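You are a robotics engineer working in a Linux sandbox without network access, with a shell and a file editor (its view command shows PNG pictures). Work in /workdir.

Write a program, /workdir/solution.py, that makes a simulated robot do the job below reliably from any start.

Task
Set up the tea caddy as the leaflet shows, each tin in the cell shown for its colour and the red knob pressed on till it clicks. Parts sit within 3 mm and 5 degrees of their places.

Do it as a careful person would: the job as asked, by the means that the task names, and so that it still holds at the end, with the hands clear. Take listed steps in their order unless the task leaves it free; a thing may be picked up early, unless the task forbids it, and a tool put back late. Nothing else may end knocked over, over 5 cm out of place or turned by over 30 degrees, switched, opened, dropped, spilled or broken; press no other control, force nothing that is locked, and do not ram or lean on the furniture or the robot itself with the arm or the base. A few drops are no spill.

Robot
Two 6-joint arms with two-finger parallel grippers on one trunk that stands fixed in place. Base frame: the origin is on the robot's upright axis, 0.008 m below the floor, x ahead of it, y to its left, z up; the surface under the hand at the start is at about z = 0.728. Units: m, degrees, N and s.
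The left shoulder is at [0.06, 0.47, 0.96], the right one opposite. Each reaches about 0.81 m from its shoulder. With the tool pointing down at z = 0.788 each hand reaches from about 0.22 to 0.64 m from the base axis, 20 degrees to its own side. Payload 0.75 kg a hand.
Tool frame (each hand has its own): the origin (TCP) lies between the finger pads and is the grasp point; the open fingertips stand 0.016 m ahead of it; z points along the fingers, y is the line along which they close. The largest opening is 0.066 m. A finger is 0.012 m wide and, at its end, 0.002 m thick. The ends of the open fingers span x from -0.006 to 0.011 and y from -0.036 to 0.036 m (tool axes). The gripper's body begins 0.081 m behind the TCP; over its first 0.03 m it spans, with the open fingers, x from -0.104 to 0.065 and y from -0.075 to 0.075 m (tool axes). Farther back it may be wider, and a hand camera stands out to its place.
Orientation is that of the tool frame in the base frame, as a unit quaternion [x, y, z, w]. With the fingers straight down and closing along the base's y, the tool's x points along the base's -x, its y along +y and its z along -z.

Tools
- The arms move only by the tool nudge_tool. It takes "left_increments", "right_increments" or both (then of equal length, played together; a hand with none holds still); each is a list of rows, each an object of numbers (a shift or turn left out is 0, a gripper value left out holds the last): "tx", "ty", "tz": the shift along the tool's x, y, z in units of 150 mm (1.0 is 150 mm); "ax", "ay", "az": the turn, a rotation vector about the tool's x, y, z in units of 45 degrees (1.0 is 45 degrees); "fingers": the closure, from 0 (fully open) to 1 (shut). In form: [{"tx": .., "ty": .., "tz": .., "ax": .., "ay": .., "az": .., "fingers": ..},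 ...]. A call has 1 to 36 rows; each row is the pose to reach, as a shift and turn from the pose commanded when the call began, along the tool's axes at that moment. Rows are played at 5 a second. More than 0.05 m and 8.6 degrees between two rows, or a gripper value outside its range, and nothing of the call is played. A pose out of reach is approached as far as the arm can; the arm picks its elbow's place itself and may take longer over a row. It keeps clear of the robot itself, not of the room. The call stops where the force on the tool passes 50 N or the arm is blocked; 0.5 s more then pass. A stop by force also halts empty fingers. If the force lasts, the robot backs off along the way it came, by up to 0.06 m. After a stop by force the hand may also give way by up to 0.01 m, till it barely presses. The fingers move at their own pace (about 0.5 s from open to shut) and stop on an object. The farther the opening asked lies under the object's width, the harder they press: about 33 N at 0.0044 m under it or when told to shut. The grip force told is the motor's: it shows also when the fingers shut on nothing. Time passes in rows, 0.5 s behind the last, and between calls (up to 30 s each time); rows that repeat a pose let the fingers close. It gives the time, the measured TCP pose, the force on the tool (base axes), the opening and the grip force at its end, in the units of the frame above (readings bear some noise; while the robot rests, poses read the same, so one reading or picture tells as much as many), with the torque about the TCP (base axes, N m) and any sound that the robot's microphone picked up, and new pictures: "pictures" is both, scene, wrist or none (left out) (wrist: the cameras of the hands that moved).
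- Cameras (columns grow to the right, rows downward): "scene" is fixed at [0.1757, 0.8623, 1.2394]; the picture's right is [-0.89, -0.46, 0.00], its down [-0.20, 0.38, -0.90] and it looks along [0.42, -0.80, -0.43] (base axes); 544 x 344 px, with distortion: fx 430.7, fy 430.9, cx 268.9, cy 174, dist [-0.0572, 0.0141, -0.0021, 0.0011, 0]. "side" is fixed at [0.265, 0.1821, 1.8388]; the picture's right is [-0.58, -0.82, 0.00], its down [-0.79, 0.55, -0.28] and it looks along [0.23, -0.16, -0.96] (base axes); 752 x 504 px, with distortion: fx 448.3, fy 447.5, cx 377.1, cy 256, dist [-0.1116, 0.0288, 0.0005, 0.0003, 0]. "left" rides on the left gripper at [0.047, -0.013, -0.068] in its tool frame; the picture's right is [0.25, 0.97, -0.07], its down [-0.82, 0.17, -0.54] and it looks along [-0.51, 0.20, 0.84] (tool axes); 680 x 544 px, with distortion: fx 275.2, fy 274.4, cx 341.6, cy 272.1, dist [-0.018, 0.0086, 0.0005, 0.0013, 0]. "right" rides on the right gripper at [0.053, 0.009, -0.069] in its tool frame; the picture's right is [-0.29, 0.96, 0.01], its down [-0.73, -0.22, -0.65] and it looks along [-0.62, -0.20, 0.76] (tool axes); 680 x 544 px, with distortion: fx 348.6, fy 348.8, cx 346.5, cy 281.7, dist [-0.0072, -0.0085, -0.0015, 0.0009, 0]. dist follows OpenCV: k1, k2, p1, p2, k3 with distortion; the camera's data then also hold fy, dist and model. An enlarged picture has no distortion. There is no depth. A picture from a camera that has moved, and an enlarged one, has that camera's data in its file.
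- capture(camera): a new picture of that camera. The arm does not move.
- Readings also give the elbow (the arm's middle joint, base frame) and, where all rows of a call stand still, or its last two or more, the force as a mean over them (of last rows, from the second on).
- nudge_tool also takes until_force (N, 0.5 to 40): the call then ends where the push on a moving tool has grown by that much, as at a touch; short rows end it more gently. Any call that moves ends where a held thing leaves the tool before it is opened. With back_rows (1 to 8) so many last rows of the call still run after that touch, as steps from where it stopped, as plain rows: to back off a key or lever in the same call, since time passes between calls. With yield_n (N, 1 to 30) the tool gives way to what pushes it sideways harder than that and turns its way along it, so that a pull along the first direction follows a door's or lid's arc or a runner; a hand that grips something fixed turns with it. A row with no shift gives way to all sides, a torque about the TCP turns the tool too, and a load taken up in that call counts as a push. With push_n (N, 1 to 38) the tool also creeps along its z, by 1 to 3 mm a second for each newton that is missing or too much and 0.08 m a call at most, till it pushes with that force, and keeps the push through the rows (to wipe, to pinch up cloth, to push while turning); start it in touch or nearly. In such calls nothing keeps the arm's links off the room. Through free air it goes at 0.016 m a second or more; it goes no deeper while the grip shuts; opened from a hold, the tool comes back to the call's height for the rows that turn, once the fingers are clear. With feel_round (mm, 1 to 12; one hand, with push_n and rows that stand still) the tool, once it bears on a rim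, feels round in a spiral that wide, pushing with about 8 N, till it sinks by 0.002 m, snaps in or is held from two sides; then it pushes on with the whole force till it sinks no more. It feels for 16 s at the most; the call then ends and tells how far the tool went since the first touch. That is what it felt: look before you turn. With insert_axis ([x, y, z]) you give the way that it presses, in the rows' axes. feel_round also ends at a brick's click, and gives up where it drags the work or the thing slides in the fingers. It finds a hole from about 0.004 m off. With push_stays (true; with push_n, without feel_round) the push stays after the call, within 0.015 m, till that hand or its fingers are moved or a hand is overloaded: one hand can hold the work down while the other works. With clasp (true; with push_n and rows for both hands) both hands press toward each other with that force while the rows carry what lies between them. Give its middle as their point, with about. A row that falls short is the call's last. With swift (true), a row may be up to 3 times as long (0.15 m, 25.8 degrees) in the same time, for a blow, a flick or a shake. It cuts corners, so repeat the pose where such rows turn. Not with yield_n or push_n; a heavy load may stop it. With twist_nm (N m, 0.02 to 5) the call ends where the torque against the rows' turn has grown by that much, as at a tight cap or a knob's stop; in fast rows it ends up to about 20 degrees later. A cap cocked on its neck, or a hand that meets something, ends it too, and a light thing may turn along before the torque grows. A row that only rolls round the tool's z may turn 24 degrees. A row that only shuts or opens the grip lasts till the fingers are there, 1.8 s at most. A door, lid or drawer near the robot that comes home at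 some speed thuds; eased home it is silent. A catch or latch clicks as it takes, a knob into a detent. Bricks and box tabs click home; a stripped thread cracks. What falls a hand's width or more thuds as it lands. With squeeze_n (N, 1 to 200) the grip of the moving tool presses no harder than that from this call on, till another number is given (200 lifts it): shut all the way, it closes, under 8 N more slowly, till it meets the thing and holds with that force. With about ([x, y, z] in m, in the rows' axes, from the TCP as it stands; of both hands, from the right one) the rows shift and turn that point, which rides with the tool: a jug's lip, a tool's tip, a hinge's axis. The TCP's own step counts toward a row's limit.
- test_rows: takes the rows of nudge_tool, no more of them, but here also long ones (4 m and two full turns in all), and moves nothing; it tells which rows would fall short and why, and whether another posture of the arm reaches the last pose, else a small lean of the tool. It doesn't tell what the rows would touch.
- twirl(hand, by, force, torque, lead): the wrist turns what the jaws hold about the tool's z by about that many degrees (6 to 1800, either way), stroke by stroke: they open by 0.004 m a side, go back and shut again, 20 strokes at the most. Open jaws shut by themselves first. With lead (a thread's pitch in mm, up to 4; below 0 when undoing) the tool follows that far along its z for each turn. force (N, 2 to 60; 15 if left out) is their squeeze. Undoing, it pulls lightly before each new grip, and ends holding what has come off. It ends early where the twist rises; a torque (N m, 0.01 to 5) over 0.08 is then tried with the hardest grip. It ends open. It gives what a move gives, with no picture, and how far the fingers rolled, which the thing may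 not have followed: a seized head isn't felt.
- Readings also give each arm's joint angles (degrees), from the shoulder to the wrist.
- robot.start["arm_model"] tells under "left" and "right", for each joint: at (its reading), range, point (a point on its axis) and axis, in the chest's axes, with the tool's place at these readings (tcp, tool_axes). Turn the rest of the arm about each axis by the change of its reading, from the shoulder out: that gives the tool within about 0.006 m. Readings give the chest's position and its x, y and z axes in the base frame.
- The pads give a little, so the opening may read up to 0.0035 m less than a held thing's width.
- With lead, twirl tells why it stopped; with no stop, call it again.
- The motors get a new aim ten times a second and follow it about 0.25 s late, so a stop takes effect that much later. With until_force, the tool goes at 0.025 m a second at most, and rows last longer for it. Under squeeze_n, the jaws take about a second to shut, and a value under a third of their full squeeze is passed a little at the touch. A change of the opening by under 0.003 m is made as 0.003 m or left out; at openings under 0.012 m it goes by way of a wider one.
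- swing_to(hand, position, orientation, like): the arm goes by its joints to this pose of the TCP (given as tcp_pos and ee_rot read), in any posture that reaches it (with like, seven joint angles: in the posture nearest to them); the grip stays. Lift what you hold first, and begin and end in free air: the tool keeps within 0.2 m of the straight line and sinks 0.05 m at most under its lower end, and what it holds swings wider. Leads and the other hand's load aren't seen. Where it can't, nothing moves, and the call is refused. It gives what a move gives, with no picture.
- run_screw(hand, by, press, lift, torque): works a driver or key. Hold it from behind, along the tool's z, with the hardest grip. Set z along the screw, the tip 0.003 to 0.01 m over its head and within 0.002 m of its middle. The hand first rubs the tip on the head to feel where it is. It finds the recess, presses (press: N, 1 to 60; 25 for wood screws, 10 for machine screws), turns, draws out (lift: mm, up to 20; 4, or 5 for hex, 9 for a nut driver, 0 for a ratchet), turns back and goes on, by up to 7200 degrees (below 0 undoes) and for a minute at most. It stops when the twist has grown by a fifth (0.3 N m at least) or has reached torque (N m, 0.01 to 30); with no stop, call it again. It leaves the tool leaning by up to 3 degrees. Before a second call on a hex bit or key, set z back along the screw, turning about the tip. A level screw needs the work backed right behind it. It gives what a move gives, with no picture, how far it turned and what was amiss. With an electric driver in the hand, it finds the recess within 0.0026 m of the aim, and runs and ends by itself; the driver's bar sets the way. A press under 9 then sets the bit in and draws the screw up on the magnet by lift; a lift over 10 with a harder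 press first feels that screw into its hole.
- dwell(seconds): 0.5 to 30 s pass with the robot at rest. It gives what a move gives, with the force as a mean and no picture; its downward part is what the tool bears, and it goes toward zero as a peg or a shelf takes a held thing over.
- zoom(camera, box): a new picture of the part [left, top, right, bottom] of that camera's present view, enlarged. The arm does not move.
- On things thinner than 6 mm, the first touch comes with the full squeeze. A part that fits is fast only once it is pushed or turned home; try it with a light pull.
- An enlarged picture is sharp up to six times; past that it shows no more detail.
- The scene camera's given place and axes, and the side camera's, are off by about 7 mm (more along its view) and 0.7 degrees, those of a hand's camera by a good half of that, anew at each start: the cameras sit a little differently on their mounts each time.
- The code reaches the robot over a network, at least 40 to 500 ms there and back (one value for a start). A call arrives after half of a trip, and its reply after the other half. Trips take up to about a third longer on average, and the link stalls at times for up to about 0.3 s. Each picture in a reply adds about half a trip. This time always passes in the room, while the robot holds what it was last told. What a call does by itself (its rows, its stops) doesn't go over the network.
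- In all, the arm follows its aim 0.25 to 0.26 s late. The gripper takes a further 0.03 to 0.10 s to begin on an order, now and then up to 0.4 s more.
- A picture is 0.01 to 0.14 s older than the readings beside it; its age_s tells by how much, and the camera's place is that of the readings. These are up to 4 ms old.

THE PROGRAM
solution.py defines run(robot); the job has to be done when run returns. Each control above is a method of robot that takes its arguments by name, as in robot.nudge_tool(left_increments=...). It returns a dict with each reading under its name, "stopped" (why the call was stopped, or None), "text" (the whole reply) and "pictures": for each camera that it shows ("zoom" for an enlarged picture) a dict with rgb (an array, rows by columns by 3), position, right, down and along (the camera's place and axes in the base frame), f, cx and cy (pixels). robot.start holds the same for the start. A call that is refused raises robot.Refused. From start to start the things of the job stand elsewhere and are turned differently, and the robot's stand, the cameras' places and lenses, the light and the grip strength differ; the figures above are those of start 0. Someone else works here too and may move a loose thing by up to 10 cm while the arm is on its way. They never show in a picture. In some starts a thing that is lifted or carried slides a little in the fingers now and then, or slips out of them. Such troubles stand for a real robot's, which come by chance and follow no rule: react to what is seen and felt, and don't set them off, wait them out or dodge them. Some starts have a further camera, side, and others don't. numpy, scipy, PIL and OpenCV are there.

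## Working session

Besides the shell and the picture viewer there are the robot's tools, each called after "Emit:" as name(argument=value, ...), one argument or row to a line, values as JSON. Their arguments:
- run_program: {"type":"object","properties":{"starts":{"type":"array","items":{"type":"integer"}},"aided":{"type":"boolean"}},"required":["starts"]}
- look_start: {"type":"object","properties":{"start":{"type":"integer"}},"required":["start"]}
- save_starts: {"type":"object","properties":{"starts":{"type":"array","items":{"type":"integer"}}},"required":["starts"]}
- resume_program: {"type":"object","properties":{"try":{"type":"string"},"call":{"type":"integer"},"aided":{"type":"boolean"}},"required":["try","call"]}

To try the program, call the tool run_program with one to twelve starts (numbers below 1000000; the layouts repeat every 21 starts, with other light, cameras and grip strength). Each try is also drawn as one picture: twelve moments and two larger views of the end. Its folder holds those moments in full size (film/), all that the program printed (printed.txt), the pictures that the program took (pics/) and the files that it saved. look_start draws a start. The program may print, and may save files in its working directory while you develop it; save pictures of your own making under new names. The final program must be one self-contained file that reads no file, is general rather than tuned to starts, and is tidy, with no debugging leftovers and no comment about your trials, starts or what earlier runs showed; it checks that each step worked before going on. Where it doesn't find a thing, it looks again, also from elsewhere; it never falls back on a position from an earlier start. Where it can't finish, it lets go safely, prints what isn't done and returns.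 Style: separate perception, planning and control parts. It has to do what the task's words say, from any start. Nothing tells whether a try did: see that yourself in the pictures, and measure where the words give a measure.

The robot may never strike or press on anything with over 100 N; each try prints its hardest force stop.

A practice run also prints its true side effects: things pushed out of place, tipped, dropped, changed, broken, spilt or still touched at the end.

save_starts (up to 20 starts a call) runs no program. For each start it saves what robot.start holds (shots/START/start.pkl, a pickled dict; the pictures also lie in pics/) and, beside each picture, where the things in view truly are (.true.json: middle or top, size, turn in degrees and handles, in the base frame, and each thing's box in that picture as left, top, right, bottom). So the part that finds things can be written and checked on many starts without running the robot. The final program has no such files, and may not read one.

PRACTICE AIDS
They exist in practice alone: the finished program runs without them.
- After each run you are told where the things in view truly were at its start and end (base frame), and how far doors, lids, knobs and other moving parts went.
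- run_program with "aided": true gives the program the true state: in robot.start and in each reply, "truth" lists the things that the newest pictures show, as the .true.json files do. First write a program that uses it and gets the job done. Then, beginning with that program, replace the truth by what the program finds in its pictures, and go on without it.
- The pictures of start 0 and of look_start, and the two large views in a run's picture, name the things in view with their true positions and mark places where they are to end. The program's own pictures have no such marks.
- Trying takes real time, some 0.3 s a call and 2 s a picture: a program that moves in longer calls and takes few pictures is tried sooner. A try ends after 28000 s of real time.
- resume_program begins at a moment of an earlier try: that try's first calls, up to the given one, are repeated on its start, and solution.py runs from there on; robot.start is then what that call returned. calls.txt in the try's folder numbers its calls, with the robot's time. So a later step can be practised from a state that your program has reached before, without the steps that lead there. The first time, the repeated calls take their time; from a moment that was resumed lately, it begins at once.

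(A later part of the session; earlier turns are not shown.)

```bash
cd /workdir && head -c 29000 src/h_planning.py
```

```text
# =============================================================================
# Planning: grips, viewpoints and routes that keep clear of everything
# =============================================================================

class Obstacles:
    def __init__(self, bodies, floor):
        self.bodies, self.floor = bodies, floor
        self.skins = [body.outside(body.shape.skin) for body in bodies]
        self.lo, self.hi = (np.reshape([f(skin, axis=0) for skin in self.skins], (-1, 3)) for f in (np.min, np.max))

    def gap(self, bodies, most):
        """The least distance between the bodies and the obstacles, counted up to `most`."""
        for body in bodies:
            skin = body.outside(body.shape.skin)
            lo, hi = skin.min(0) - most, skin.max(0) + most
            most = min(most, skin[:, 2].min() - self.floor)
            for k in np.flatnonzero(np.all((self.lo < hi) & (self.hi > lo), axis=1)):
                mine = skin[np.all((skin > self.lo[k] - most) & (skin < self.hi[k] + most), axis=1)]
                theirs = self.skins[k][np.all((self.skins[k] > lo) & (self.skins[k] < hi), axis=1)]
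                most = min(self.bodies[k].distance(mine).min(initial=most), body.distance(theirs).min(initial=most))
                if most < -2 * MM:
                    return float(most)
        return float(most)


def pinch(point, azimuth, lean):
    """The tool's pose when it pinches a point from above, leaning along the azimuth."""
    R = turn(Z * azimuth * DEG) @ turn(Y * (180 - lean) * DEG)
    return pose(R, point - R @ PINCH)


def spun(T, count=24):
    return [T @ pose(turn(Z * 2 * np.pi * k / count)) for k in range(count)]


class Station:
    """Where a part is taken or left: its equally good poses, the hand's way out, and the fingers' opening."""

    def __init__(self, poses, way_out, width, ignore=(), crowd=()):
        self.poses, self.way_out, self.width, self.ignore, self.crowd = poses, way_out, width, ignore, crowd


class Planner:
    def __init__(self, world, arms):
        self.world, self.arms = world, arms
        self.variety, self.dice = 0, np.random.default_rng(0)

    def whim(self):
        """A random extra cost, so that a choice that has failed repeatedly isn't made again."""
        return self.variety * self.dice.random()

    def obstacles(self, arm=None, ignore=(), crowd=()):
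        """All things but those in this arm's hand."""
        bodies = [b for b in self.world.known if b not in ignore and not (arm and b.rides_on(arm.tool))]
        return Obstacles([*bodies, *crowd, self.world.trunk], self.world.table)

    def other_arm(self, arm):
        return Obstacles([body for other in self.arms if other is not arm for body in other.bodies], 0)

    @staticmethod
    def ghost(arm, T, width=None):
        return Limb(arm.chain, arm.chain.readings_for(T), arm.width if width is None else width)

    def _best_stand(self, arm, grip, station, obstacles, bound):
        """The cheapest of a station's poses for this grip, if one costs less than the bound."""
        options = []
        for T in station.poses:
            strain = arm.chain.strain(T @ grip)
            if strain <= 1:
                strain = max(strain, arm.chain.strain(shift(station.way_out) @ T @ grip))
            if strain <= 1:
                options.append((0.5 * strain ** 2 + 0.03 * abs(arm.chain.solve(T @ grip)[5])
                                + 0.3 * (1 + (T @ grip)[2, 2]), T))
        best = None
        for cost, T in sorted(options, key=lambda option: option[0]):
            if cost >= bound:
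                break
            gap = 10 * MM
            for share in (0, 0.4, 1):
                gap = obstacles.gap(self.ghost(arm, shift(share * station.way_out) @ T @ grip, station.width).outer, gap)
                total = cost + ((10 * MM - gap) / (6 * MM)) ** 3 if gap > -2 * MM else np.inf
                if total >= bound:
                    break
            else:
                bound, best = total, T
        return bound, best

    def choose(self, arm, part, grips, stations, bound=20.0):
        """The best of the (cost, grip) pairs: its whole cost, the grip and the part's pose at each station."""
        obstacles = [self.obstacles(None, (part, *station.ignore), station.crowd) for station in stations]
        best = None
        for cost, grip in sorted(((cost + self.whim(), grip) for cost, grip in grips), key=lambda option: option[0]):
            poses = []
            while cost < bound and len(poses) < len(stations):
                more, T = self._best_stand(arm, grip, stations[len(poses)], obstacles[len(poses)], bound - cost)
                cost = np.inf if T is None else cost + more
                poses.append(T)
            if cost < bound:
                bound, best = cost, (cost, grip, poses)
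        return best

    def _waypoints(self, chain, corners):
        """Joint readings, a row apart, along straight lines in joint space."""
        path = [corners[0]]
        for a, b in zip(corners, corners[1:]):
            poses = [chain.forward(q) for q in np.linspace(a, b, 7)]
            steps = np.array([difference(A, B) for A, B in zip(poses, poses[1:])])
            rows = max(6 * np.linalg.norm(steps[:, :3], axis=1).max() / 0.03,
                       6 * np.linalg.norm(steps[:, 3:], axis=1).max() / (6.5 * DEG), np.abs(b - a).max() / (8 * DEG))
            path += list(np.linspace(a, b, int(np.ceil(rows - 0.01)) + 1)[1:])
        return path

    def route(self, arm, goal, width=None):
        """A path to the goal: straight if that is free, else raised and drawn in toward the shoulder."""
        chain, obstacles, other = arm.chain, self.obstacles(arm), self.other_arm(arm)
        ghost = Limb(chain, arm.q, max(arm.width, width or 0))
        load = [b.copy_at(b.local, ghost.tool) for b in self.world.known if b.parent is arm.tool]

        def gap(q):
            ghost.q = q
            ghost.place()
            return obstacles.gap(load + ghost.outer, other.gap(load + ghost.outer, 50 * MM) / 2)

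        def lifted(q, rise, draw):
            T = shift(rise * Z) @ chain.forward(q)
            w = chain.wrist(T)
            out = min(max(norm(w[:2]) - draw, min(norm(w[:2]), 0.3)), np.sqrt(max(REACH ** 2 - w[2] ** 2, 0.04)))
            q = chain.solve(shift((out / norm(w[:2]) - 1) * w * (1, 1, 0)) @ T)
            return np.clip(q, chain.limits[:, 0] + 4 * DEG, chain.limits[:, 1] - 4 * DEG)

        start, end, floor = arm.q, chain.readings_for(goal), self.world.floor
        rising = bool(self.world.missing) and min(arm.tool.p[2], goal[2, 3]) < floor + 40 * MM
        obstacles.floor = self.world.table if rising else floor
        ends = [(chain.forward(q)[:3, 3], gap(q) - 2 * MM) for q in (start, end)]
        if ends[1][1] < -3 * MM:
            return None
        top = max(p[2] for p, _ in ends)
        legs = [(start, ends[0][0], 0.4), (start, ends[0][0], 1), (end, ends[1][0], 1), (end, ends[1][0], 0.4)]
        ways = [[lifted(q, share * max(top + rise - p[2], 0), draw * (share == 1)) for q, p, share in legs]
                for draw in (0, 0.12) for rise in (-0.12, -0.06, 0, 0.04, 0.08, 0.13, 0.2) if top + rise > floor]
        best, most, least = None, -np.inf, min(5 * MM, *(g for _, g in ends))
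        for corners in ways if rising else [[], *ways]:
            path, spare = self._waypoints(chain, [start, *corners, end]), 0
            for q in path[1:-1]:
                found = gap(q)
                need = min(22 * MM, *(g + 0.15 * norm(ghost.tool.p - p) for p, g in ends))
                spare = min(spare, found - need)
                if spare <= most or found < least:
                    break
            else:
                best, most = path[1:] or path, spare
                if spare == 0:
                    break
        return best

    def ways_apart(self, arm):
        """Short straight moves through free room that widen the gap between the arms, the best first."""
        obstacles, other, options = self.obstacles(arm), self.other_arm(arm), []
        room, gap = obstacles.gap(arm.outer, 10 * MM) - MM, other.gap(arm.outer, 50 * MM)
        for way in itertools.product((-1, 0, 1), (-1, 0, 1), (0.2, 1)):
            goal = shift(50 * MM * unit(np.array(way))) @ arm.tool.T
            ghosts = [self.ghost(arm, between(arm.tool.T, goal, share)).outer for share in (0.3, 1)]
            gain = sum(other.gap(ghost, 0.1) - gap for ghost in ghosts)
            if gap < 45 * MM and gain > 0 and arm.chain.strain(goal) < 1 and obstacles.gap(sum(ghosts, []), 10 * MM) > room:
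                options.append((gain, goal[:3, 3] - arm.tool.p))
        return [way for _, way in sorted(options, key=lambda option: -option[0])]

    @staticmethod
    def gaze(chain, eye, target, roll):
        """The tool's pose with its camera at eye and the target just beyond the fingertips in the picture."""
        sight, wanted = unit(PINCH + 11 * MM * X - chain.mount[:3, 3]), unit(np.subtract(target, eye))
        out = np.subtract(eye, chain.shoulder)
        R = turn(Z * (np.arctan2(out[1], out[0]) + roll * DEG)) @ turn(Y * np.pi)
        R = turn(unit(np.cross(R @ sight, wanted)) * np.arccos(np.clip(R @ sight @ wanted, -1, 1))) @ R
        return pose(R, eye - R @ chain.mount[:3, 3])

    def viewpoints(self, arm, points, distance, elevation, crowd=(), ignore=(), along=None):
        """Tool poses from which this arm sees the points, the best first.

        crowd: bodies that will be near. along: a line along which to look, if that can be done.
        """
        chain, target = arm.chain, points.mean(0)
        things = [b for b in [*self.world.known, self.world.trunk, *crowd] if b not in ignore and not b.rides_on(arm.tool)]
        obstacles, options = Obstacles(things, self.world.floor), []
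        for azimuth, rise, far in itertools.product(range(0, 360, 20), (-12, 0, 12, 24), (1, 1.25, 1.6)):
            eye = target + far * distance * turn(Z * azimuth * DEG) @ turn(-Y * (elevation + rise) * DEG) @ X
            if norm(eye - chain.shoulder) > REACH + 0.12:
                continue
            cost = 4 * np.mean(first_hits(eye, points, things)[0] < 1) + abs(rise) / 24 + 2 * (far - 1) + 2 * self.whim()
            if along is not None:
                cost += 6 * max(0.65 - abs(unit(eye - target) @ along), 0)
            for roll in range(-120, 121, 40):
                T = self.gaze(chain, eye, target, roll)
                if chain.strain(T) < 0.7:
                    options.append((cost + 0.25 * np.abs(chain.solve(T) - arm.q).max(), T))
        for _, T in sorted(options, key=lambda option: option[0]):
            if obstacles.gap(self.ghost(arm, T, OPENING).outer, 40 * MM) > 35 * MM:
                yield T


# Camera places (left arm; mirrored for the right), points looked at, the hand's roll and opening.
SURVEY = [((0.36, 0.42, 1.20), (0.50, 0.38), 0, 66), ((0.48, 0.34, 1.20), (0.62, 0.28), 70, 66),
          ((0.46, 0.24, 1.12), (0.60, 0.02), -50, 48), ((0.39, 0.14, 1.10), (0.62, 0.00), 30, 66),
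          ((0.32, 0.08, 1.08), (0.62, 0.00), 80, 30), ((0.27, 0.22, 1.21), (0.48, 0.04), -10, 66),
          ((0.30, 0.30, 1.08), (0.62, 0.02), 0, 48)]


def work_place(planner, caddy):
    """A pose of the caddy in which both hands can work on it from above; its present one if there is no room."""
    world, small, places = planner.world, planner.world.small, []
    rest = planner.obstacles(ignore=[*world.group(caddy), *small, *(arm.held for arm in planner.arms)])
    rest.floor = 0
    for x, y, yaw in itertools.product(np.arange(0.265, 0.34, 0.01), np.arange(-0.02, 0.07, 0.02), (-100, -90, -80)):
        ghost = caddy.copy_at(pose(turn(Z * yaw * DEG), (x, y, world.table)))
        gap = rest.gap([ghost], 50 * MM)
        near = [b for b in small if ghost.distance(b.outside(b.shape.skin)).min() < 20 * MM]
        if gap > 8 * MM:
            places.append((((50 * MM - gap) / (20 * MM)) ** 2 + len(near) + ((y - 0.02) / 0.04) ** 2
                           + ((x - 0.29) / 0.04) ** 2 + abs(yaw + 90) / 20, ghost.T))
    return min(places, key=lambda place: place[0], default=(0, caddy.T))[1]


def plan_carry(planner, caddy, goal):
    """The caddy's poses on a way over all things, and each hand's grip; None if a hand can't manage."""
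    obstacles = planner.obstacles(ignore=planner.world.group(caddy))

    def height(T):
        clear = (h for h in np.arange(20, 130, 5) * MM if obstacles.gap([caddy.copy_at(shift(h * Z) @ T)], 15 * MM) > 14 * MM)
        return next(clear, 130 * MM)

    flat = [between(caddy.T, goal, share) for share in np.linspace(0, 1, 12)]
    heights, grips = list(map(height, flat[1:-1])), {}
    way = [shift(max(heights[max(k - 3, 0):k + 2]) * Z) @ T for k, T in enumerate(flat)]
    for arm in planner.arms:
        bound = 20.0
        for cost, grip in post_grips(caddy, -arm.chain.side):
            thickness = (POST if abs(grip[0, 1]) > 0.5 else 43.8) * MM * caddy.scale
            ends = [Station([T], -55 * MM * (T @ grip)[:3, 2], min(thickness + 24 * MM, OPENING)) for T in (caddy.T, goal)]
            joints = np.array([arm.chain.solve(T @ grip) for T in way])
            if np.abs(np.diff(joints, axis=0)).max() < 25 * DEG:
                plan = planner.choose(arm, caddy, [(cost, grip)], ends + [Station([T], 0 * Z, thickness) for T in way[::2]], bound)
                if plan:
                    bound, grips[arm] = plan[0], (grip, ends[0], thickness)
    return (way, grips) if len(grips) == 2 else None


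def plan_drawing(planner, body, awkwardness):
    """A one-handed slide through free room to where the body's awkwardness (m) is least."""
    obstacles = planner.obstacles(ignore=planner.world.group(body))
    obstacles.floor, options = 0, []
    for x, y, yaw in itertools.product(np.arange(-0.12, 0.13, 0.02), np.arange(-0.12, 0.13, 0.02), (-20, -10, 0, 10, 20)):
        ghost = body.copy_at(pose(turn(Z * yaw * DEG), body.middle + (x, y, 0)) @ shift(-body.middle) @ body.T)
        if over_table(ghost.outside(body.shape.vertices) - 0.05 * X).all():
            options.append((awkwardness(ghost) + 0.1 * np.hypot(x, y) + abs(yaw) * MM, ghost.T))
    room = min(obstacles.gap([body], 12 * MM) - 2 * MM, 10 * MM)
    for _, goal in sorted(options, key=lambda option: option[0]):
        if obstacles.gap([body.copy_at(between(body.T, goal, share)) for share in (1, 0.75, 0.5, 0.25)], 12 * MM) > room:
            moves = [move for move in (plan_slide(planner, arm, body, goal) for arm in planner.arms) if move]
            if moves:
                return min(moves, key=lambda move: move.cost)
    raise Trouble(f"the hands can't reach the {body.name}")


def plan_drawing_near(planner, caddy):
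    """A slide after which both hands reach the caddy's posts better."""
    return plan_drawing(planner, caddy, lambda ghost: max(
        norm(ghost.at(-arm.chain.side * LENGTH, 0, HOLE) - arm.chain.shoulder) for arm in planner.arms))


def plan_drawing_clear(planner, rod):
    """A slide that brings the middle of a fallen rod out into the open, within the right hand's reach."""
    others = np.vstack(planner.obstacles(ignore=[rod]).skins)[:, :2]

    def awkwardness(ghost):
        room = np.linalg.norm(others - ghost.middle[:2], axis=1).min()
        return 2 * max(0.1 - room, 0) + max(abs(norm(ghost.middle - planner.arms[1].chain.shoulder) - 0.5) - 0.1, 0)

    return plan_drawing(planner, rod, awkwardness)


def post_grips(caddy, end):
    x = end * (LENGTH + POST / 2) * MM * caddy.scale
    return [((lean / 35) ** 2 + 0.3 * (azimuth % 180 == 0), pinch(np.array([x, 0, 118 * MM * caddy.scale]), azimuth, lean))
            for azimuth in (0, 90, 180, 270) for lean in range(-70, 71, 7)]


def grips_on(part):
    """The ways to hold a part, as pairs of a cost and the tool's pose in the part's frame."""
    top = part.shape.vertices[:, 2].max() * part.scale
    if part.shape in (TIN, KNOB):
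        depth = (18 if part.shape is TIN else 11) * MM
        if part.upright:
            outermost = [(6.5, pinch((top - 0.7 * depth) * Z - np.sign(lean) * thickness_of(part) / 6 * X, 0, lean))
                         for lean in (-91, -84, -70, -63, 63, 70, 84, 91)]
            return [((lean / 35) ** 2, pinch((top - depth) * Z, 0, lean)) for lean in range(-84, 85, 7)] + outermost
        return [(abs(lean) / 90, pinch(np.interp(abs(lean), (70, 110), (top - depth, depth)) * Z, 0, lean))
                for lean in range(-175, 180, 10)]
    places = {SHORT: (-19, 19, -30, 30, -40, 40), LONG: (-19, 19, -30, 30), CARD: (0, -25, 25)}[part.shape]
    return [(abs(x) / 40 + (lean / 30) ** 2 + 0.2 * (x * np.cos(azimuth * DEG) < 0),
             pinch(np.array([x * MM, 0, top - 14 * MM]), azimuth, lean))
            for x in places for azimuth in (0, 180) for lean in range(-56, 57, 8)]


def edge_grips(plate):
    """Grips across the height of a divider that lies flat."""
    return [(abs(x) / 40 + (lean / 30) ** 2, pose(turn(X * np.pi / 2), (plate.shape.centre + x * MM * X) * plate.scale)
             @ pinch(np.zeros(3), azimuth, lean))
            for x in (-24, 24, -42, 42) for azimuth in (0, 180) for lean in range(-48, 49, 8) if plate.shape is not CARD]


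def thickness_of(part, grip=pose()):
    """What lies between the pads, with the tool at this pose in the part's frame."""
    plate = DIVIDER_HEIGHT if abs(grip[2, 1]) > 0.7 else PLATE
    size = {TIN: 2 * TIN_RADIUS, KNOB: 2 * KNOB_RADIUS, ROD: 2 * ROD_RADIUS, RACK: 12, CADDY: 10}.get(part.shape, plate)
    return size * MM * part.scale


def twins(part, T):
    """The poses in which a part looks the same as at T."""
    return spun(T, 24 if isinstance(part.shape, Turned) else 1 if part.shape is CARD else 2)


def source_of(part):
    rise, room = {LONG: (85, 8), TIN: (45, 22), KNOB: (45, 24), ROD: (45, 20)}.get(part.shape, (40, 8))
    if part.parent is not None and part.parent.shape is CADDY:
        rise, room = 65, 8
    return Station(twins(part, part.T), rise * MM * Z, min(thickness_of(part) + room * MM, OPENING))


class Move:
    """A planned pick and place."""

    def __init__(self, arm, part, stations, plan):
        self.arm, self.part, self.source, self.target = arm, part, stations[0], stations[-1]
        self.cost, self.grip, self.poses = plan


def plan_move(planner, arm, part, target, bound=20.0, grips=None):
    """A move of the part to the target; a part that is in the hand keeps its grip."""
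    if arm.held is part:
        stations, grips = [target], [(0, inverse(part.local))]
    else:
        stations, grips = [source_of(part), target], grips or grips_on(part)
    plan = planner.choose(arm, part, grips, stations, bound)
    return plan and Move(arm, part, stations, plan)


def plan_lift(planner, arm, plate):
    """Any grip by which a fallen plate can be lifted."""
    upside_down = [(cost + 1, plate.flipped(pose()) @ grip) for cost, grip in grips_on(plate)]
    moves = []
    for grips in (grips_on(plate) + upside_down, edge_grips(plate)):
        if grips:
            stations = [Station(spun(plate.T, 2), 50 * MM * Z, min(thickness_of(plate, grips[0][1]) + 16 * MM, OPENING))]
            plan = planner.choose(arm, plate, grips, stations)
            moves += [Move(arm, plate, stations, plan)] if plan else []
    if not moves:
        raise Trouble(f"no grip for the {plate.name}")
    return min(moves, key=lambda move: move.cost)


def plan_exchange(planner, giver, taker, target):
    """The taker's move with the giver's plate, from a pose in the air between the arms to the target."""
    plate, best = giver.held, None
    obstacles = planner.obstacles(ignore=[plate])
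    for rise, yaw, roll in itertools.product((0.2, 0.27), range(0, 360, 30), (-45, 45, -65, 65, -25, 25, -85, 85)):
        T = pose(turn(Z * yaw * DEG) @ turn(X * roll * DEG), (0.45, 0, planner.world.table + rise)) @ shift(-plate.shape.centre)
        if giver.chain.strain(T @ inverse(plate.local)) < 0.8:
            offering = planner.ghost(giver, T @ inverse(plate.local), min(giver.width + 16 * MM, OPENING))
            if obstacles.gap([plate.copy_at(T), *offering.outer], 25 * MM) > 20 * MM:
                stations = [Station([T], 45 * MM * T[:3, 2], 24 * MM, crowd=offering.bodies), target]
                plan = planner.choose(taker, plate, grips_on(plate), stations, best.cost if best else 20)
                best = Move(taker, plate, stations, plan) if plan else best
    if best is None:
        raise Trouble(f"the hands can't pass the {plate.name}")
    return best


def free_spots(planner, part, arms, avoid=()):
    """Places on the table that these arms reach and that leave room round the part, the best first."""
    world = planner.world
    grid = np.array([(x, y, world.table + 15 * MM) for x in np.arange(0.3, 0.63, 0.02) for y in np.arange(-0.5, 0.5, 0.02)])
    others = [b for b in [*world.known, *avoid] if b is not part and b.parent is None]
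    room = np.min([np.linalg.norm((grid[:, None] - b.outside(b.shape.skin))[..., :2], axis=2).min(1) for b in others], axis=0)
    reach = np.max([np.linalg.norm((grid - arm.chain.shoulder)[:, :2], axis=1) for arm in arms], axis=0)
    cost = (np.maximum(0.1 - room, 0) / 0.03) ** 2 + (np.maximum(np.abs(reach - 0.46) - 0.08, 0) / 0.05) ** 2
    cost += np.linalg.norm(grid - part.p, axis=1) + 100 * (room < 0.045)
    while cost.min() < 100:
        spot = grid[np.argmin(cost)]
        yield shift((*spot[:2], world.table))
        cost += 100 * (np.linalg.norm(grid - spot, axis=1) < 0.05)


def parking_moves(planner, arm, part, arms, avoid=(), count=6):
    """Moves that stand the part on a free spot; failing that, a fallen part is laid there with its top toward the arm."""
    width = min(thickness_of(part) + 20 * MM, OPENING)
    laid = shift(thickness_of(part) / 2 * Z) @ LYING @ shift(-part.shape.centre * part.scale)
    for turns in [()] if part.upright else [(), (-30, 0, 30), (-90, -60, 60, 90), (-150, -120, 120, 150, 180)]:
        for spot in itertools.islice(free_spots(planner, part, arms, avoid), count):
            toward = np.arctan2(*(arm.chain.shoulder - spot[:3, 3])[1::-1])
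            poses = [T for yaw in turns for T in spun(spot @ pose(turn(Z * (toward + yaw * DEG))) @ laid)]
            move = plan_move(planner, arm, part, Station(poses or spun(spot), 45 * MM * Z, width), 9 if part.upright else 12)
            if move:
                yield move


def plan_handover(planner, giver, taker, part, target):
    """The giver's move to the spot from which the taker can best bring the part to the target."""
    def cost(move):
        stand = part.T, part.parent
        part.put(move.poses[-1])
        onward = plan_move(planner, taker, part, target, 10)
        part.put(*stand)
        return move.cost + 2 * onward.cost if onward else np.inf

    return min(parking_moves(planner, giver, part, planner.arms, count=14), key=cost, default=None)


def plan_access(planner, arm, part, arms, avoid=()):
    """A move that parks the part, or else one of the loose things that keep the hand from it."""
    small = [b for b in planner.world.small if b is not part and not arm.held]
    lane = [part.copy_at(shift(part.p + far * unit((arm.chain.shoulder - part.p) * (1, 1, 0))))
            for far in (0, 0.06, 0.12, 0.18)]
    move = next(parking_moves(planner, arm, part, arms, avoid), None)
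    for other in sorted(small, key=lambda b: norm(b.p - lane[1].p))[:3]:
        move = move or next(parking_moves(planner, arm, other, [arm], [*avoid, *lane]), None)
    if move is None:
        raise Trouble(f"the {arm.name} hand can't get at the {part.name}")
    return move


def plan_slide(planner, arm, body, goal):
    """A grip on the rod, a rail of the rack, or a wall or post of the caddy, by which it can be slid to the goal."""
    if body.shape is ROD:
        holds = [((0, 0, z), Z) for z in range(40, 310, 22)]
    elif body.shape is RACK:
        holds = [((x, y, 16), Y) for x in (-35, 35) for y in (-60, -20, 20, 60)]
    else:
        holds = [((x, y, RIM - 14), X) for x in (-97, -32, 32, 97) for y in (5 - WIDTH, WIDTH - 5) if y < 0 or abs(x) > 70]
        holds += [((end * (LENGTH + POST / 2), 0, 108), Y) for end in (-1, 1)]
    holds = [(body.at(*point), np.arctan2(*(body.T[:3, :3] @ along)[1::-1]) / DEG) for point, along in holds]
    grips = [((lean / 35) ** 2 + norm((point - body.middle)[:2]) / 0.04, inverse(body.T) @ pinch(point, azimuth + half, lean))
             for point, azimuth in holds for half in (0, 180) for lean in range(-64, 65, 8)]
    stations = [Station([body.T], 45 * MM * Z, 30 * MM), Station([goal], 45 * MM * Z, 30 * MM, planner.world.group(body))]
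    plan = planner.choose(arm, body, grips, stations)
    return plan and Move(arm, body, stations, plan)


def nearer_rack(planner, arm, rack, plate, target):
    """The nearest pose of the rack from which the hand can take this plate."""
    stand = rack.T
    for far in np.arange(0.02, 0.15, 0.01):
        goal = shift(far * unit((arm.chain.shoulder - plate.p) * (1, 1, 0))) @ stand
        rack.put(goal)
        move = plan_move(planner, arm, plate, target, 8)
        easy = move and arm.chain.strain(shift(move.source.way_out) @ move.poses[0] @ move.grip) < 0.8
        rack.put(stand)
        if easy:
            return goal
    raise Trouble(f"no grip for the {plate.name}")


def rod_seat(caddy, out=0.0):
    """The rod's pose in the caddy when it is drawn out by so many nominal mm."""
    return pose(turn(-Y * np.pi / 2), np.array([LENGTH + POST + ROD_HEAD + out, 0, HOLE]) * MM * caddy.scale)


def plan_threading(planner, caddy, rod):
    """The right hand's move through the first post, if still needed, and the left hand's through the second."""
    left, right = planner.arms

    def grips(z, sign):
        return [(((lean - 22) / 15) ** 2, pinch(z * MM * rod.scale * Z, 0, side * (90 + sign * lean)))
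                for side in (-1, 1) for lean in range(8, 44, 7)]

    def out(distance):
        return distance * MM * caddy.scale * caddy.T[:3, 0]

    width = thickness_of(rod) + 20 * MM
    for hold in [rod.inside(apply(right.tool.T, PINCH))[2] / MM] if right.held else (122, 140, 105, 158):
        halfway = hold - ROD_HEAD + 28
        target = Station(spun(caddy.T @ rod_seat(caddy, halfway)), out(ROD_LENGTH + 10 - halfway), width)
        through = not right.held and (planner.world.rod_to_go or np.inf) < halfway + 40
        first = None if through else plan_move(planner, right, rod, target, grips=grips(hold, 1))
        if first or through:
            crowd = planner.ghost(right, first.poses[-1] @ first.grip, width).bodies if first else []
            stations = [Station(spun(caddy.T @ rod_seat(caddy)), out(halfway), width, crowd=crowd)]
            plan = planner.choose(left, rod, grips(ROD_LENGTH - 68, -1), stations)
            if plan:
                return first, Move(left, rod, stations, plan)
    return None


def plan_rod_home(planner, caddy, rod):
    """The left hand's move that takes the rod home along its axis, without spinning it."""
    home = caddy.T @ rod_seat(caddy)
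    home = home @ pose(turn(Z * yaw_of(inverse(home) @ rod.T)))
    return Move(planner.arms[0], rod, [Station([home], 0 * Z, thickness_of(rod) + 20 * MM)], (0, inverse(rod.local), [home]))


def pressing_room():
    """A pressing hand's aim lies nearer to the trunk than the hand, and the robot keeps that aim off its trunk."""
    return [Body("trunk", TRUNK, "grey", shift(35 * MM * X))]


def plan_touch(planner, arm, part, z, facing):
    """How the fingertips get onto the end face of a round part that lies at z and faces up or down its axis."""
    point = (z * part.scale + facing * 2.2) * MM * Z
    grips = [((lean / 20) ** 2, pinch(point, 0, 90 - 90 * facing + lean)) for lean in range(-40, 41, 10)]
    stations = [Station(spun(part.T), facing * 35 * MM * part.T[:3, 2], 8 * MM, crowd=pressing_room())]
    plan = planner.choose(arm, part, grips, stations)
    if plan is None:
        raise Trouble(f"the {arm.name} hand can't press on the {part.name}")
    return Move(arm, part, stations, plan)
```

```bash
cd /workdir && tail -c +29001 src/h_planning.py; cat src/j_skills.py
```

```text
# =============================================================================
# Skills: looking, taking and leaving, each checked as it goes
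# =============================================================================

# How far things may be off from where they are thought to be.
STANDING = spreads((3, 3, 1), (0.3, 0.3, 1))
STANDING_ROUND = spreads((3, 3, 1), (0.3, 0.3, 0))
LYING_ROUND = spreads(3, (1, 1, 0))
SLOTTED = spreads((2.5, 1.5, 1.5), (1.5, 0.5, 1))
IN_HAND = spreads((2, 0.4, 2), (1.2, 2.5, 1))
SEATED = spreads((0.8, 0.6, 2.5), (0.5, 1.5, 0.4))
IN_CELL = spreads((2, 2, 0.5), (0.2, 0.2, 0))
THREADED = spreads((0.4, 0.4, 3), (0.08, 0.08, 0))
PUSHED = spreads((2, 2, 0.2), (0.02, 0.02, 0.8))


def resting_spread(part):
    if isinstance(part.shape, Turned):
        return STANDING_ROUND if part.upright else LYING_ROUND
    return STANDING if part.parent is None else SLOTTED


class Skills:
    def __init__(self, robot):
        self.rig, self.world = Rig(robot), World()
        self.left, self.right = self.arms = self.rig.arms
        self.eyes = Eyes(robot, self.world, self.arms)
        self.planner = Planner(self.world, self.arms)

    # ---- moving about ----

    def move_by(self, arm, way):
        self.rig.follow({arm: arm.line(shift(way) @ arm.tool.T, 8 * MM)})

    def withdraw(self, arm):
        """Leave the work by the way that the hand came in."""
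        if arm.exit:
            (direction, point), arm.exit = arm.exit, None
            distance = (point - arm.tool.p) @ direction
            while distance > 3 * MM and arm.chain.strain(shift(distance * direction) @ arm.tool.T) > 1.2:
                distance -= 5 * MM
            if distance > 3 * MM:
                self.move_by(arm, distance * direction)

    def back_off(self, arm, distance):
        arm.exit = -arm.tool.T[:3, 2], apply(arm.tool.T, -distance * Z)
        self.withdraw(arm)

    def part_hands(self):
        """The robot refuses to move arms that are too close to each other, except apart."""
        for arm in (arm for arm in self.arms if not arm.held):
            for way in self.planner.ways_apart(arm)[:3]:
                with contextlib.suppress(Stopped):
                    self.move_by(arm, way)
                    return

    def travel(self, arm, goal, width=None, make_way=True):
        self.withdraw(arm)
        path, other = self.planner.route(arm, goal, width), self.rig.other(arm)
        crowded = self.planner.other_arm(arm).gap(self.planner.ghost(arm, goal, width).outer, 35 * MM) < 30 * MM
        if (path is None or crowded) and make_way and not other.held:
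            self.retire(other, make_way=False)
            path = self.planner.route(arm, goal, width)
        if path is None:
            raise Trouble(f"no free way for the {arm.name} hand")
        arm.trim = pose()
        self.rig.follow({arm: path}, None if width is None else {arm: width})

    def hover(self, arm, T, way_out, width=None):
        """Travel to where the straight way in to the tool pose T begins."""
        self.travel(arm, shift(way_out) @ T, width)
        arm.exit = unit(way_out), T[:3, 3] + way_out

    def look_from(self, arm, eye, target, roll=0, width=OPENING, make_way=True):
        """Aim the camera at a spot on the table; places are those for the left arm, mirrored for the right."""
        mirror = np.array([1, arm.chain.side, 1])
        T = self.planner.gaze(arm.chain, mirror * eye, mirror * (*target, self.world.table), roll * arm.chain.side)
        self.travel(arm, T, width, make_way)

    def retire(self, arm, make_way=True):
        self.look_from(arm, (0.30, 0.36, 1.13), (0.42, 0.25), 0, None, make_way)

    # ---- keeping track of things ----

    def watch(self, arm, points, distance=0.24, elevation=35, crowd=(), ignore=(), along=None, away_from=()):
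        """Put the arm's camera where it sees the points, and not near any of the places away_from."""
        poses = (T for T in self.planner.viewpoints(arm, points, distance, elevation, crowd, ignore, along)
                 if all(norm((T @ arm.chain.mount)[:3, 3] - eye) > 0.13 for eye in away_from))
        for T in itertools.islice(poses, 12):
            if self.planner.route(arm, T, OPENING) is not None:
                self.travel(arm, T, OPENING)
                return True
        return False

    def review(self, suspect):
        """Look at all that is near a thing's last place from several sides, and search for what has gone."""
        world, views = self.world, []
        spot = np.array([*suspect.middle[:2], world.table])
        points = spot + corners((-0.05, -0.05, 0.09), (0.05, 0.05, 0.12))
        free = sorted((arm for arm in self.arms if not arm.held), key=lambda arm: norm(arm.chain.shoulder - spot))
        for reach, arm in zip((0.17, 0.3, 0.5), itertools.cycle(free)):
            if len(free) == 2:
                self.retire(self.rig.other(arm))
            for _ in range(3):
                if self.watch(arm, points, 0.3, 58, self.rig.other(arm).bodies, away_from=[view.camera.p for view in views]):
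                    views.append(self.eyes.shot(arm).view)
            near = [b for b in world.known if b.parent is None and b is not world.rest and b.distance(spot[None])[0] < reach]
            for body in self.eyes.gone(views, near, update=True):
                world.lose(body)
            if suspect.parent and not world.missing:
                world.lose(suspect)
            if views and world.missing:
                find_lost(Search(views, world, spot, (reach, reach)), world)
            if views and not world.missing:
                return
        if world.missing:
            raise Unseen(world.missing[0])

    def holder_of(self, part):
        return next((arm for arm in self.arms if part and arm.held is part), None)

    def hand_for(self, part):
        return self.holder_of(part) or min(self.arms, key=lambda arm: norm(part.middle - arm.chain.shoulder))

    def in_hand(self, arm):
        return spread_about(arm.held, arm.tool.T @ shift(PINCH), IN_HAND)

    def track_held(self, arm, views, others, optional=(), looseness=1.0):
        """Update the held part's pose in the hand, and the poses of the other bodies."""
        part, before = arm.held, arm.held.local
        try:
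            self.eyes.track(views, {**others, part: looseness * self.in_hand(arm)}, set(optional) - {part})
        except Unseen as trouble:
            if trouble.body is part:
                self.eyes.find_in_hand(arm, views, self.in_hand(arm))
            self.eyes.track(views, {**others, part: looseness * self.in_hand(arm)}, optional)
        swivel = norm(difference(before, part.local)[3:])
        if swivel > 10 * DEG:
            raise Trouble(f"the {part.name} has swivelled in the fingers")
        if part.shape in (TIN, KNOB) and swivel < 4.5 * DEG:   # pictures tell their tilt only roughly
            top = part.shape.vertices[:, 2].max() * part.scale * Z
            part.local = shift(apply(part.local, top) - apply(before, top)) @ before

    def check_hold(self, arm):
        """The fingers' opening tells whether the part is between them."""
        part = arm.held
        if not arm.grips(thickness_of(part, inverse(part.local))):
            arm.held = None
            self.world.lose(part)
            raise Unseen(part)

    # ---- taking and leaving parts ----

    def size_up(self, arm, part, spread):
        """Look at a part from close by, and at its neighbours; return how far it is from where it was."""
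        small, before = self.world.small, part.middle
        doubtful = part in small and (part.shape is KNOB or not part.upright)
        views = self.eyes.views(arm, part.outside(part.shape.vertices) if doubtful else None)
        if doubtful and self.eyes.lies_otherwise(views, part):
            raise Trouble(f"the {part.name} lies another way round")
        self.eyes.track(views, {part: spread})
        for body in self.eyes.gone(views[:1], [b for b in small if b is not part and norm(b.p - part.p) < 0.2]):
            raise Unseen(body)
        return norm(part.middle - before)

    def reach_for(self, arm, part, grip, station, spread):
        """Bring the open fingers round the part, once it has been seen at rest."""
        self.hover(arm, part.T @ grip, station.way_out, station.width)
        for _ in range(5):
            moved = self.size_up(arm, part, spread)
            self.rig.settle(arm, shift(station.way_out) @ part.T @ grip, 3 * MM)
            if moved < 6 * MM:
                break
        self.rig.settle(arm, part.T @ grip, 2 * MM)
        self.eyes.track(self.eyes.views(arm), {part: 0.4 * spread}, least=0.2)
        self.rig.settle(arm, part.T @ grip, 1.2 * MM)

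    def take(self, arm, part, grip):
        self.rig.grip({arm: 0})
        if not arm.grips(thickness_of(part, grip)):
            self.let_go(arm, min(arm.width + 8 * MM, OPENING))
            raise Unseen(part)
        off = difference(pose(), inverse(arm.tool.T) @ part.T @ grip) * (1, 0, 1, 0, 1, 0)
        part.put(arm.tool.T @ twist(off) @ inverse(grip), arm.tool)
        arm.held = part

    def let_go(self, arm, width, onto=None):
        if arm.held:
            arm.held.put(arm.held.T, onto)
        arm.held = None
        self.rig.grip({arm: width})
        self.rig.reset_aim(arm, arm.aim)

    def take_over(self, taker, grip, station):
        """Take the part out of the other hand, which then backs off."""
        giver = self.rig.other(taker)
        self.reach_for(taker, giver.held, grip, station, self.in_hand(giver))
        self.take(taker, giver.held, grip)
        giver.held = taker.exit = None
        self.let_go(giver, min(giver.width + 20 * MM, OPENING))
        self.back_off(giver, 45 * MM)

    def pick(self, move):
        arm, part = move.arm, move.part
        if arm.held is not part:
            part.put(move.poses[0], part.parent)
            self.reach_for(arm, part, move.grip, move.source, resting_spread(part))
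            self.take(arm, part, move.grip)

    def fetch(self, move):
        """Take the part, unless it is in the hand, and hold it where its way in begins."""
        arm = move.arm
        self.pick(move)
        self.withdraw(arm)
        self.check_hold(arm)
        self.hover(arm, move.poses[-1] @ inverse(move.part.local), move.target.way_out)
        self.check_hold(arm)

    def park(self, move):
        """Put a tin or the knob on a free spot."""
        arm, part = move.arm, move.part
        self.fetch(move)
        self.track_held(arm, self.eyes.views(arm), {}, [part])
        goal = move.poses[-1] @ inverse(part.local)
        self.rig.settle(arm, shift(14 * MM * Z) @ goal, 3 * MM)
        self.rig.feed(arm, shift(-2 * MM * Z) @ goal, -Z, force=2.0)
        self.rig.relax(arm)
        self.let_go(arm, move.target.width)
        part.put(shift((part.p - move.poses[-1][:3, 3]) * (1, 1, 0)) @ move.poses[-1])
        self.withdraw(arm)
        self.eyes.track(self.eyes.views(arm), {part: resting_spread(part)})

    def slide(self, arm, body, goal):
        """Draw the rack, the caddy or the rod over the table."""
        move, start, middle = plan_slide(self.planner, arm, body, goal), body.T, body.middle
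        if move is None:
            raise Trouble(f"no grip on the {body.name}")
        self.pick(move)
        try:
            self.rig.play({arm: arm.aims_for(arm.line(goal @ inverse(body.local), 3 * MM))})
        finally:
            self.rig.relax(arm)
            self.let_go(arm, move.target.width)
            body.put(pose(turn(Z * yaw_of(body.T @ inverse(start))), (*body.middle[:2], middle[2])) @ shift(-middle) @ start)
        self.withdraw(arm)
        self.eyes.track(self.eyes.views(arm), {body: 2 * resting_spread(body)})

    def carry(self, caddy, way, grips):
        """Both hands take the caddy by its posts."""
        rig = self.rig
        for arm, (grip, station, _) in grips.items():
            self.reach_for(arm, caddy, grip, station, STANDING)
        rig.grip({arm: 0 for arm in self.arms})
        holds = {arm: inverse(caddy.T) @ arm.tool.T for arm in self.arms}

        def held():
            return [arm for arm, (_, _, thickness) in grips.items() if arm.grips(thickness)]

        try:
            for leg in (way[:1], way[:1], way[1:6], way[6:], [shift((caddy.p[2] + 8 * MM - way[-1][2, 3]) * Z) @ way[-1]]):
                if len(held()) < 2:
                    raise Unseen(caddy)
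                poses = [T for A, B in zip([caddy.T, *leg], leg) for T in steps_between(A, B, 14 * MM)]
                rig.follow({arm: [arm.chain.readings_for(T @ hold @ inverse(arm.trim)) for T in poses]
                            for arm, hold in holds.items()})
                caddy.put(leg[-1])
        finally:
            caddy.put(shift((self.world.table - caddy.p[2]) * Z) @ caddy.T)
            for arm in self.arms:
                arm.forget_leads()
            if held():
                rig.play({arm: arm.aims_for(arm.line(shift(-2 * MM * Z) @ caddy.T @ holds[arm], 3 * MM)) for arm in held()})
            for arm, (_, station, _) in grips.items():
                self.let_go(arm, station.width)
                self.back_off(arm, 55 * MM)
        self.eyes.track(self.eyes.views(self.left) + self.eyes.views(self.right), {caddy: STANDING})
```

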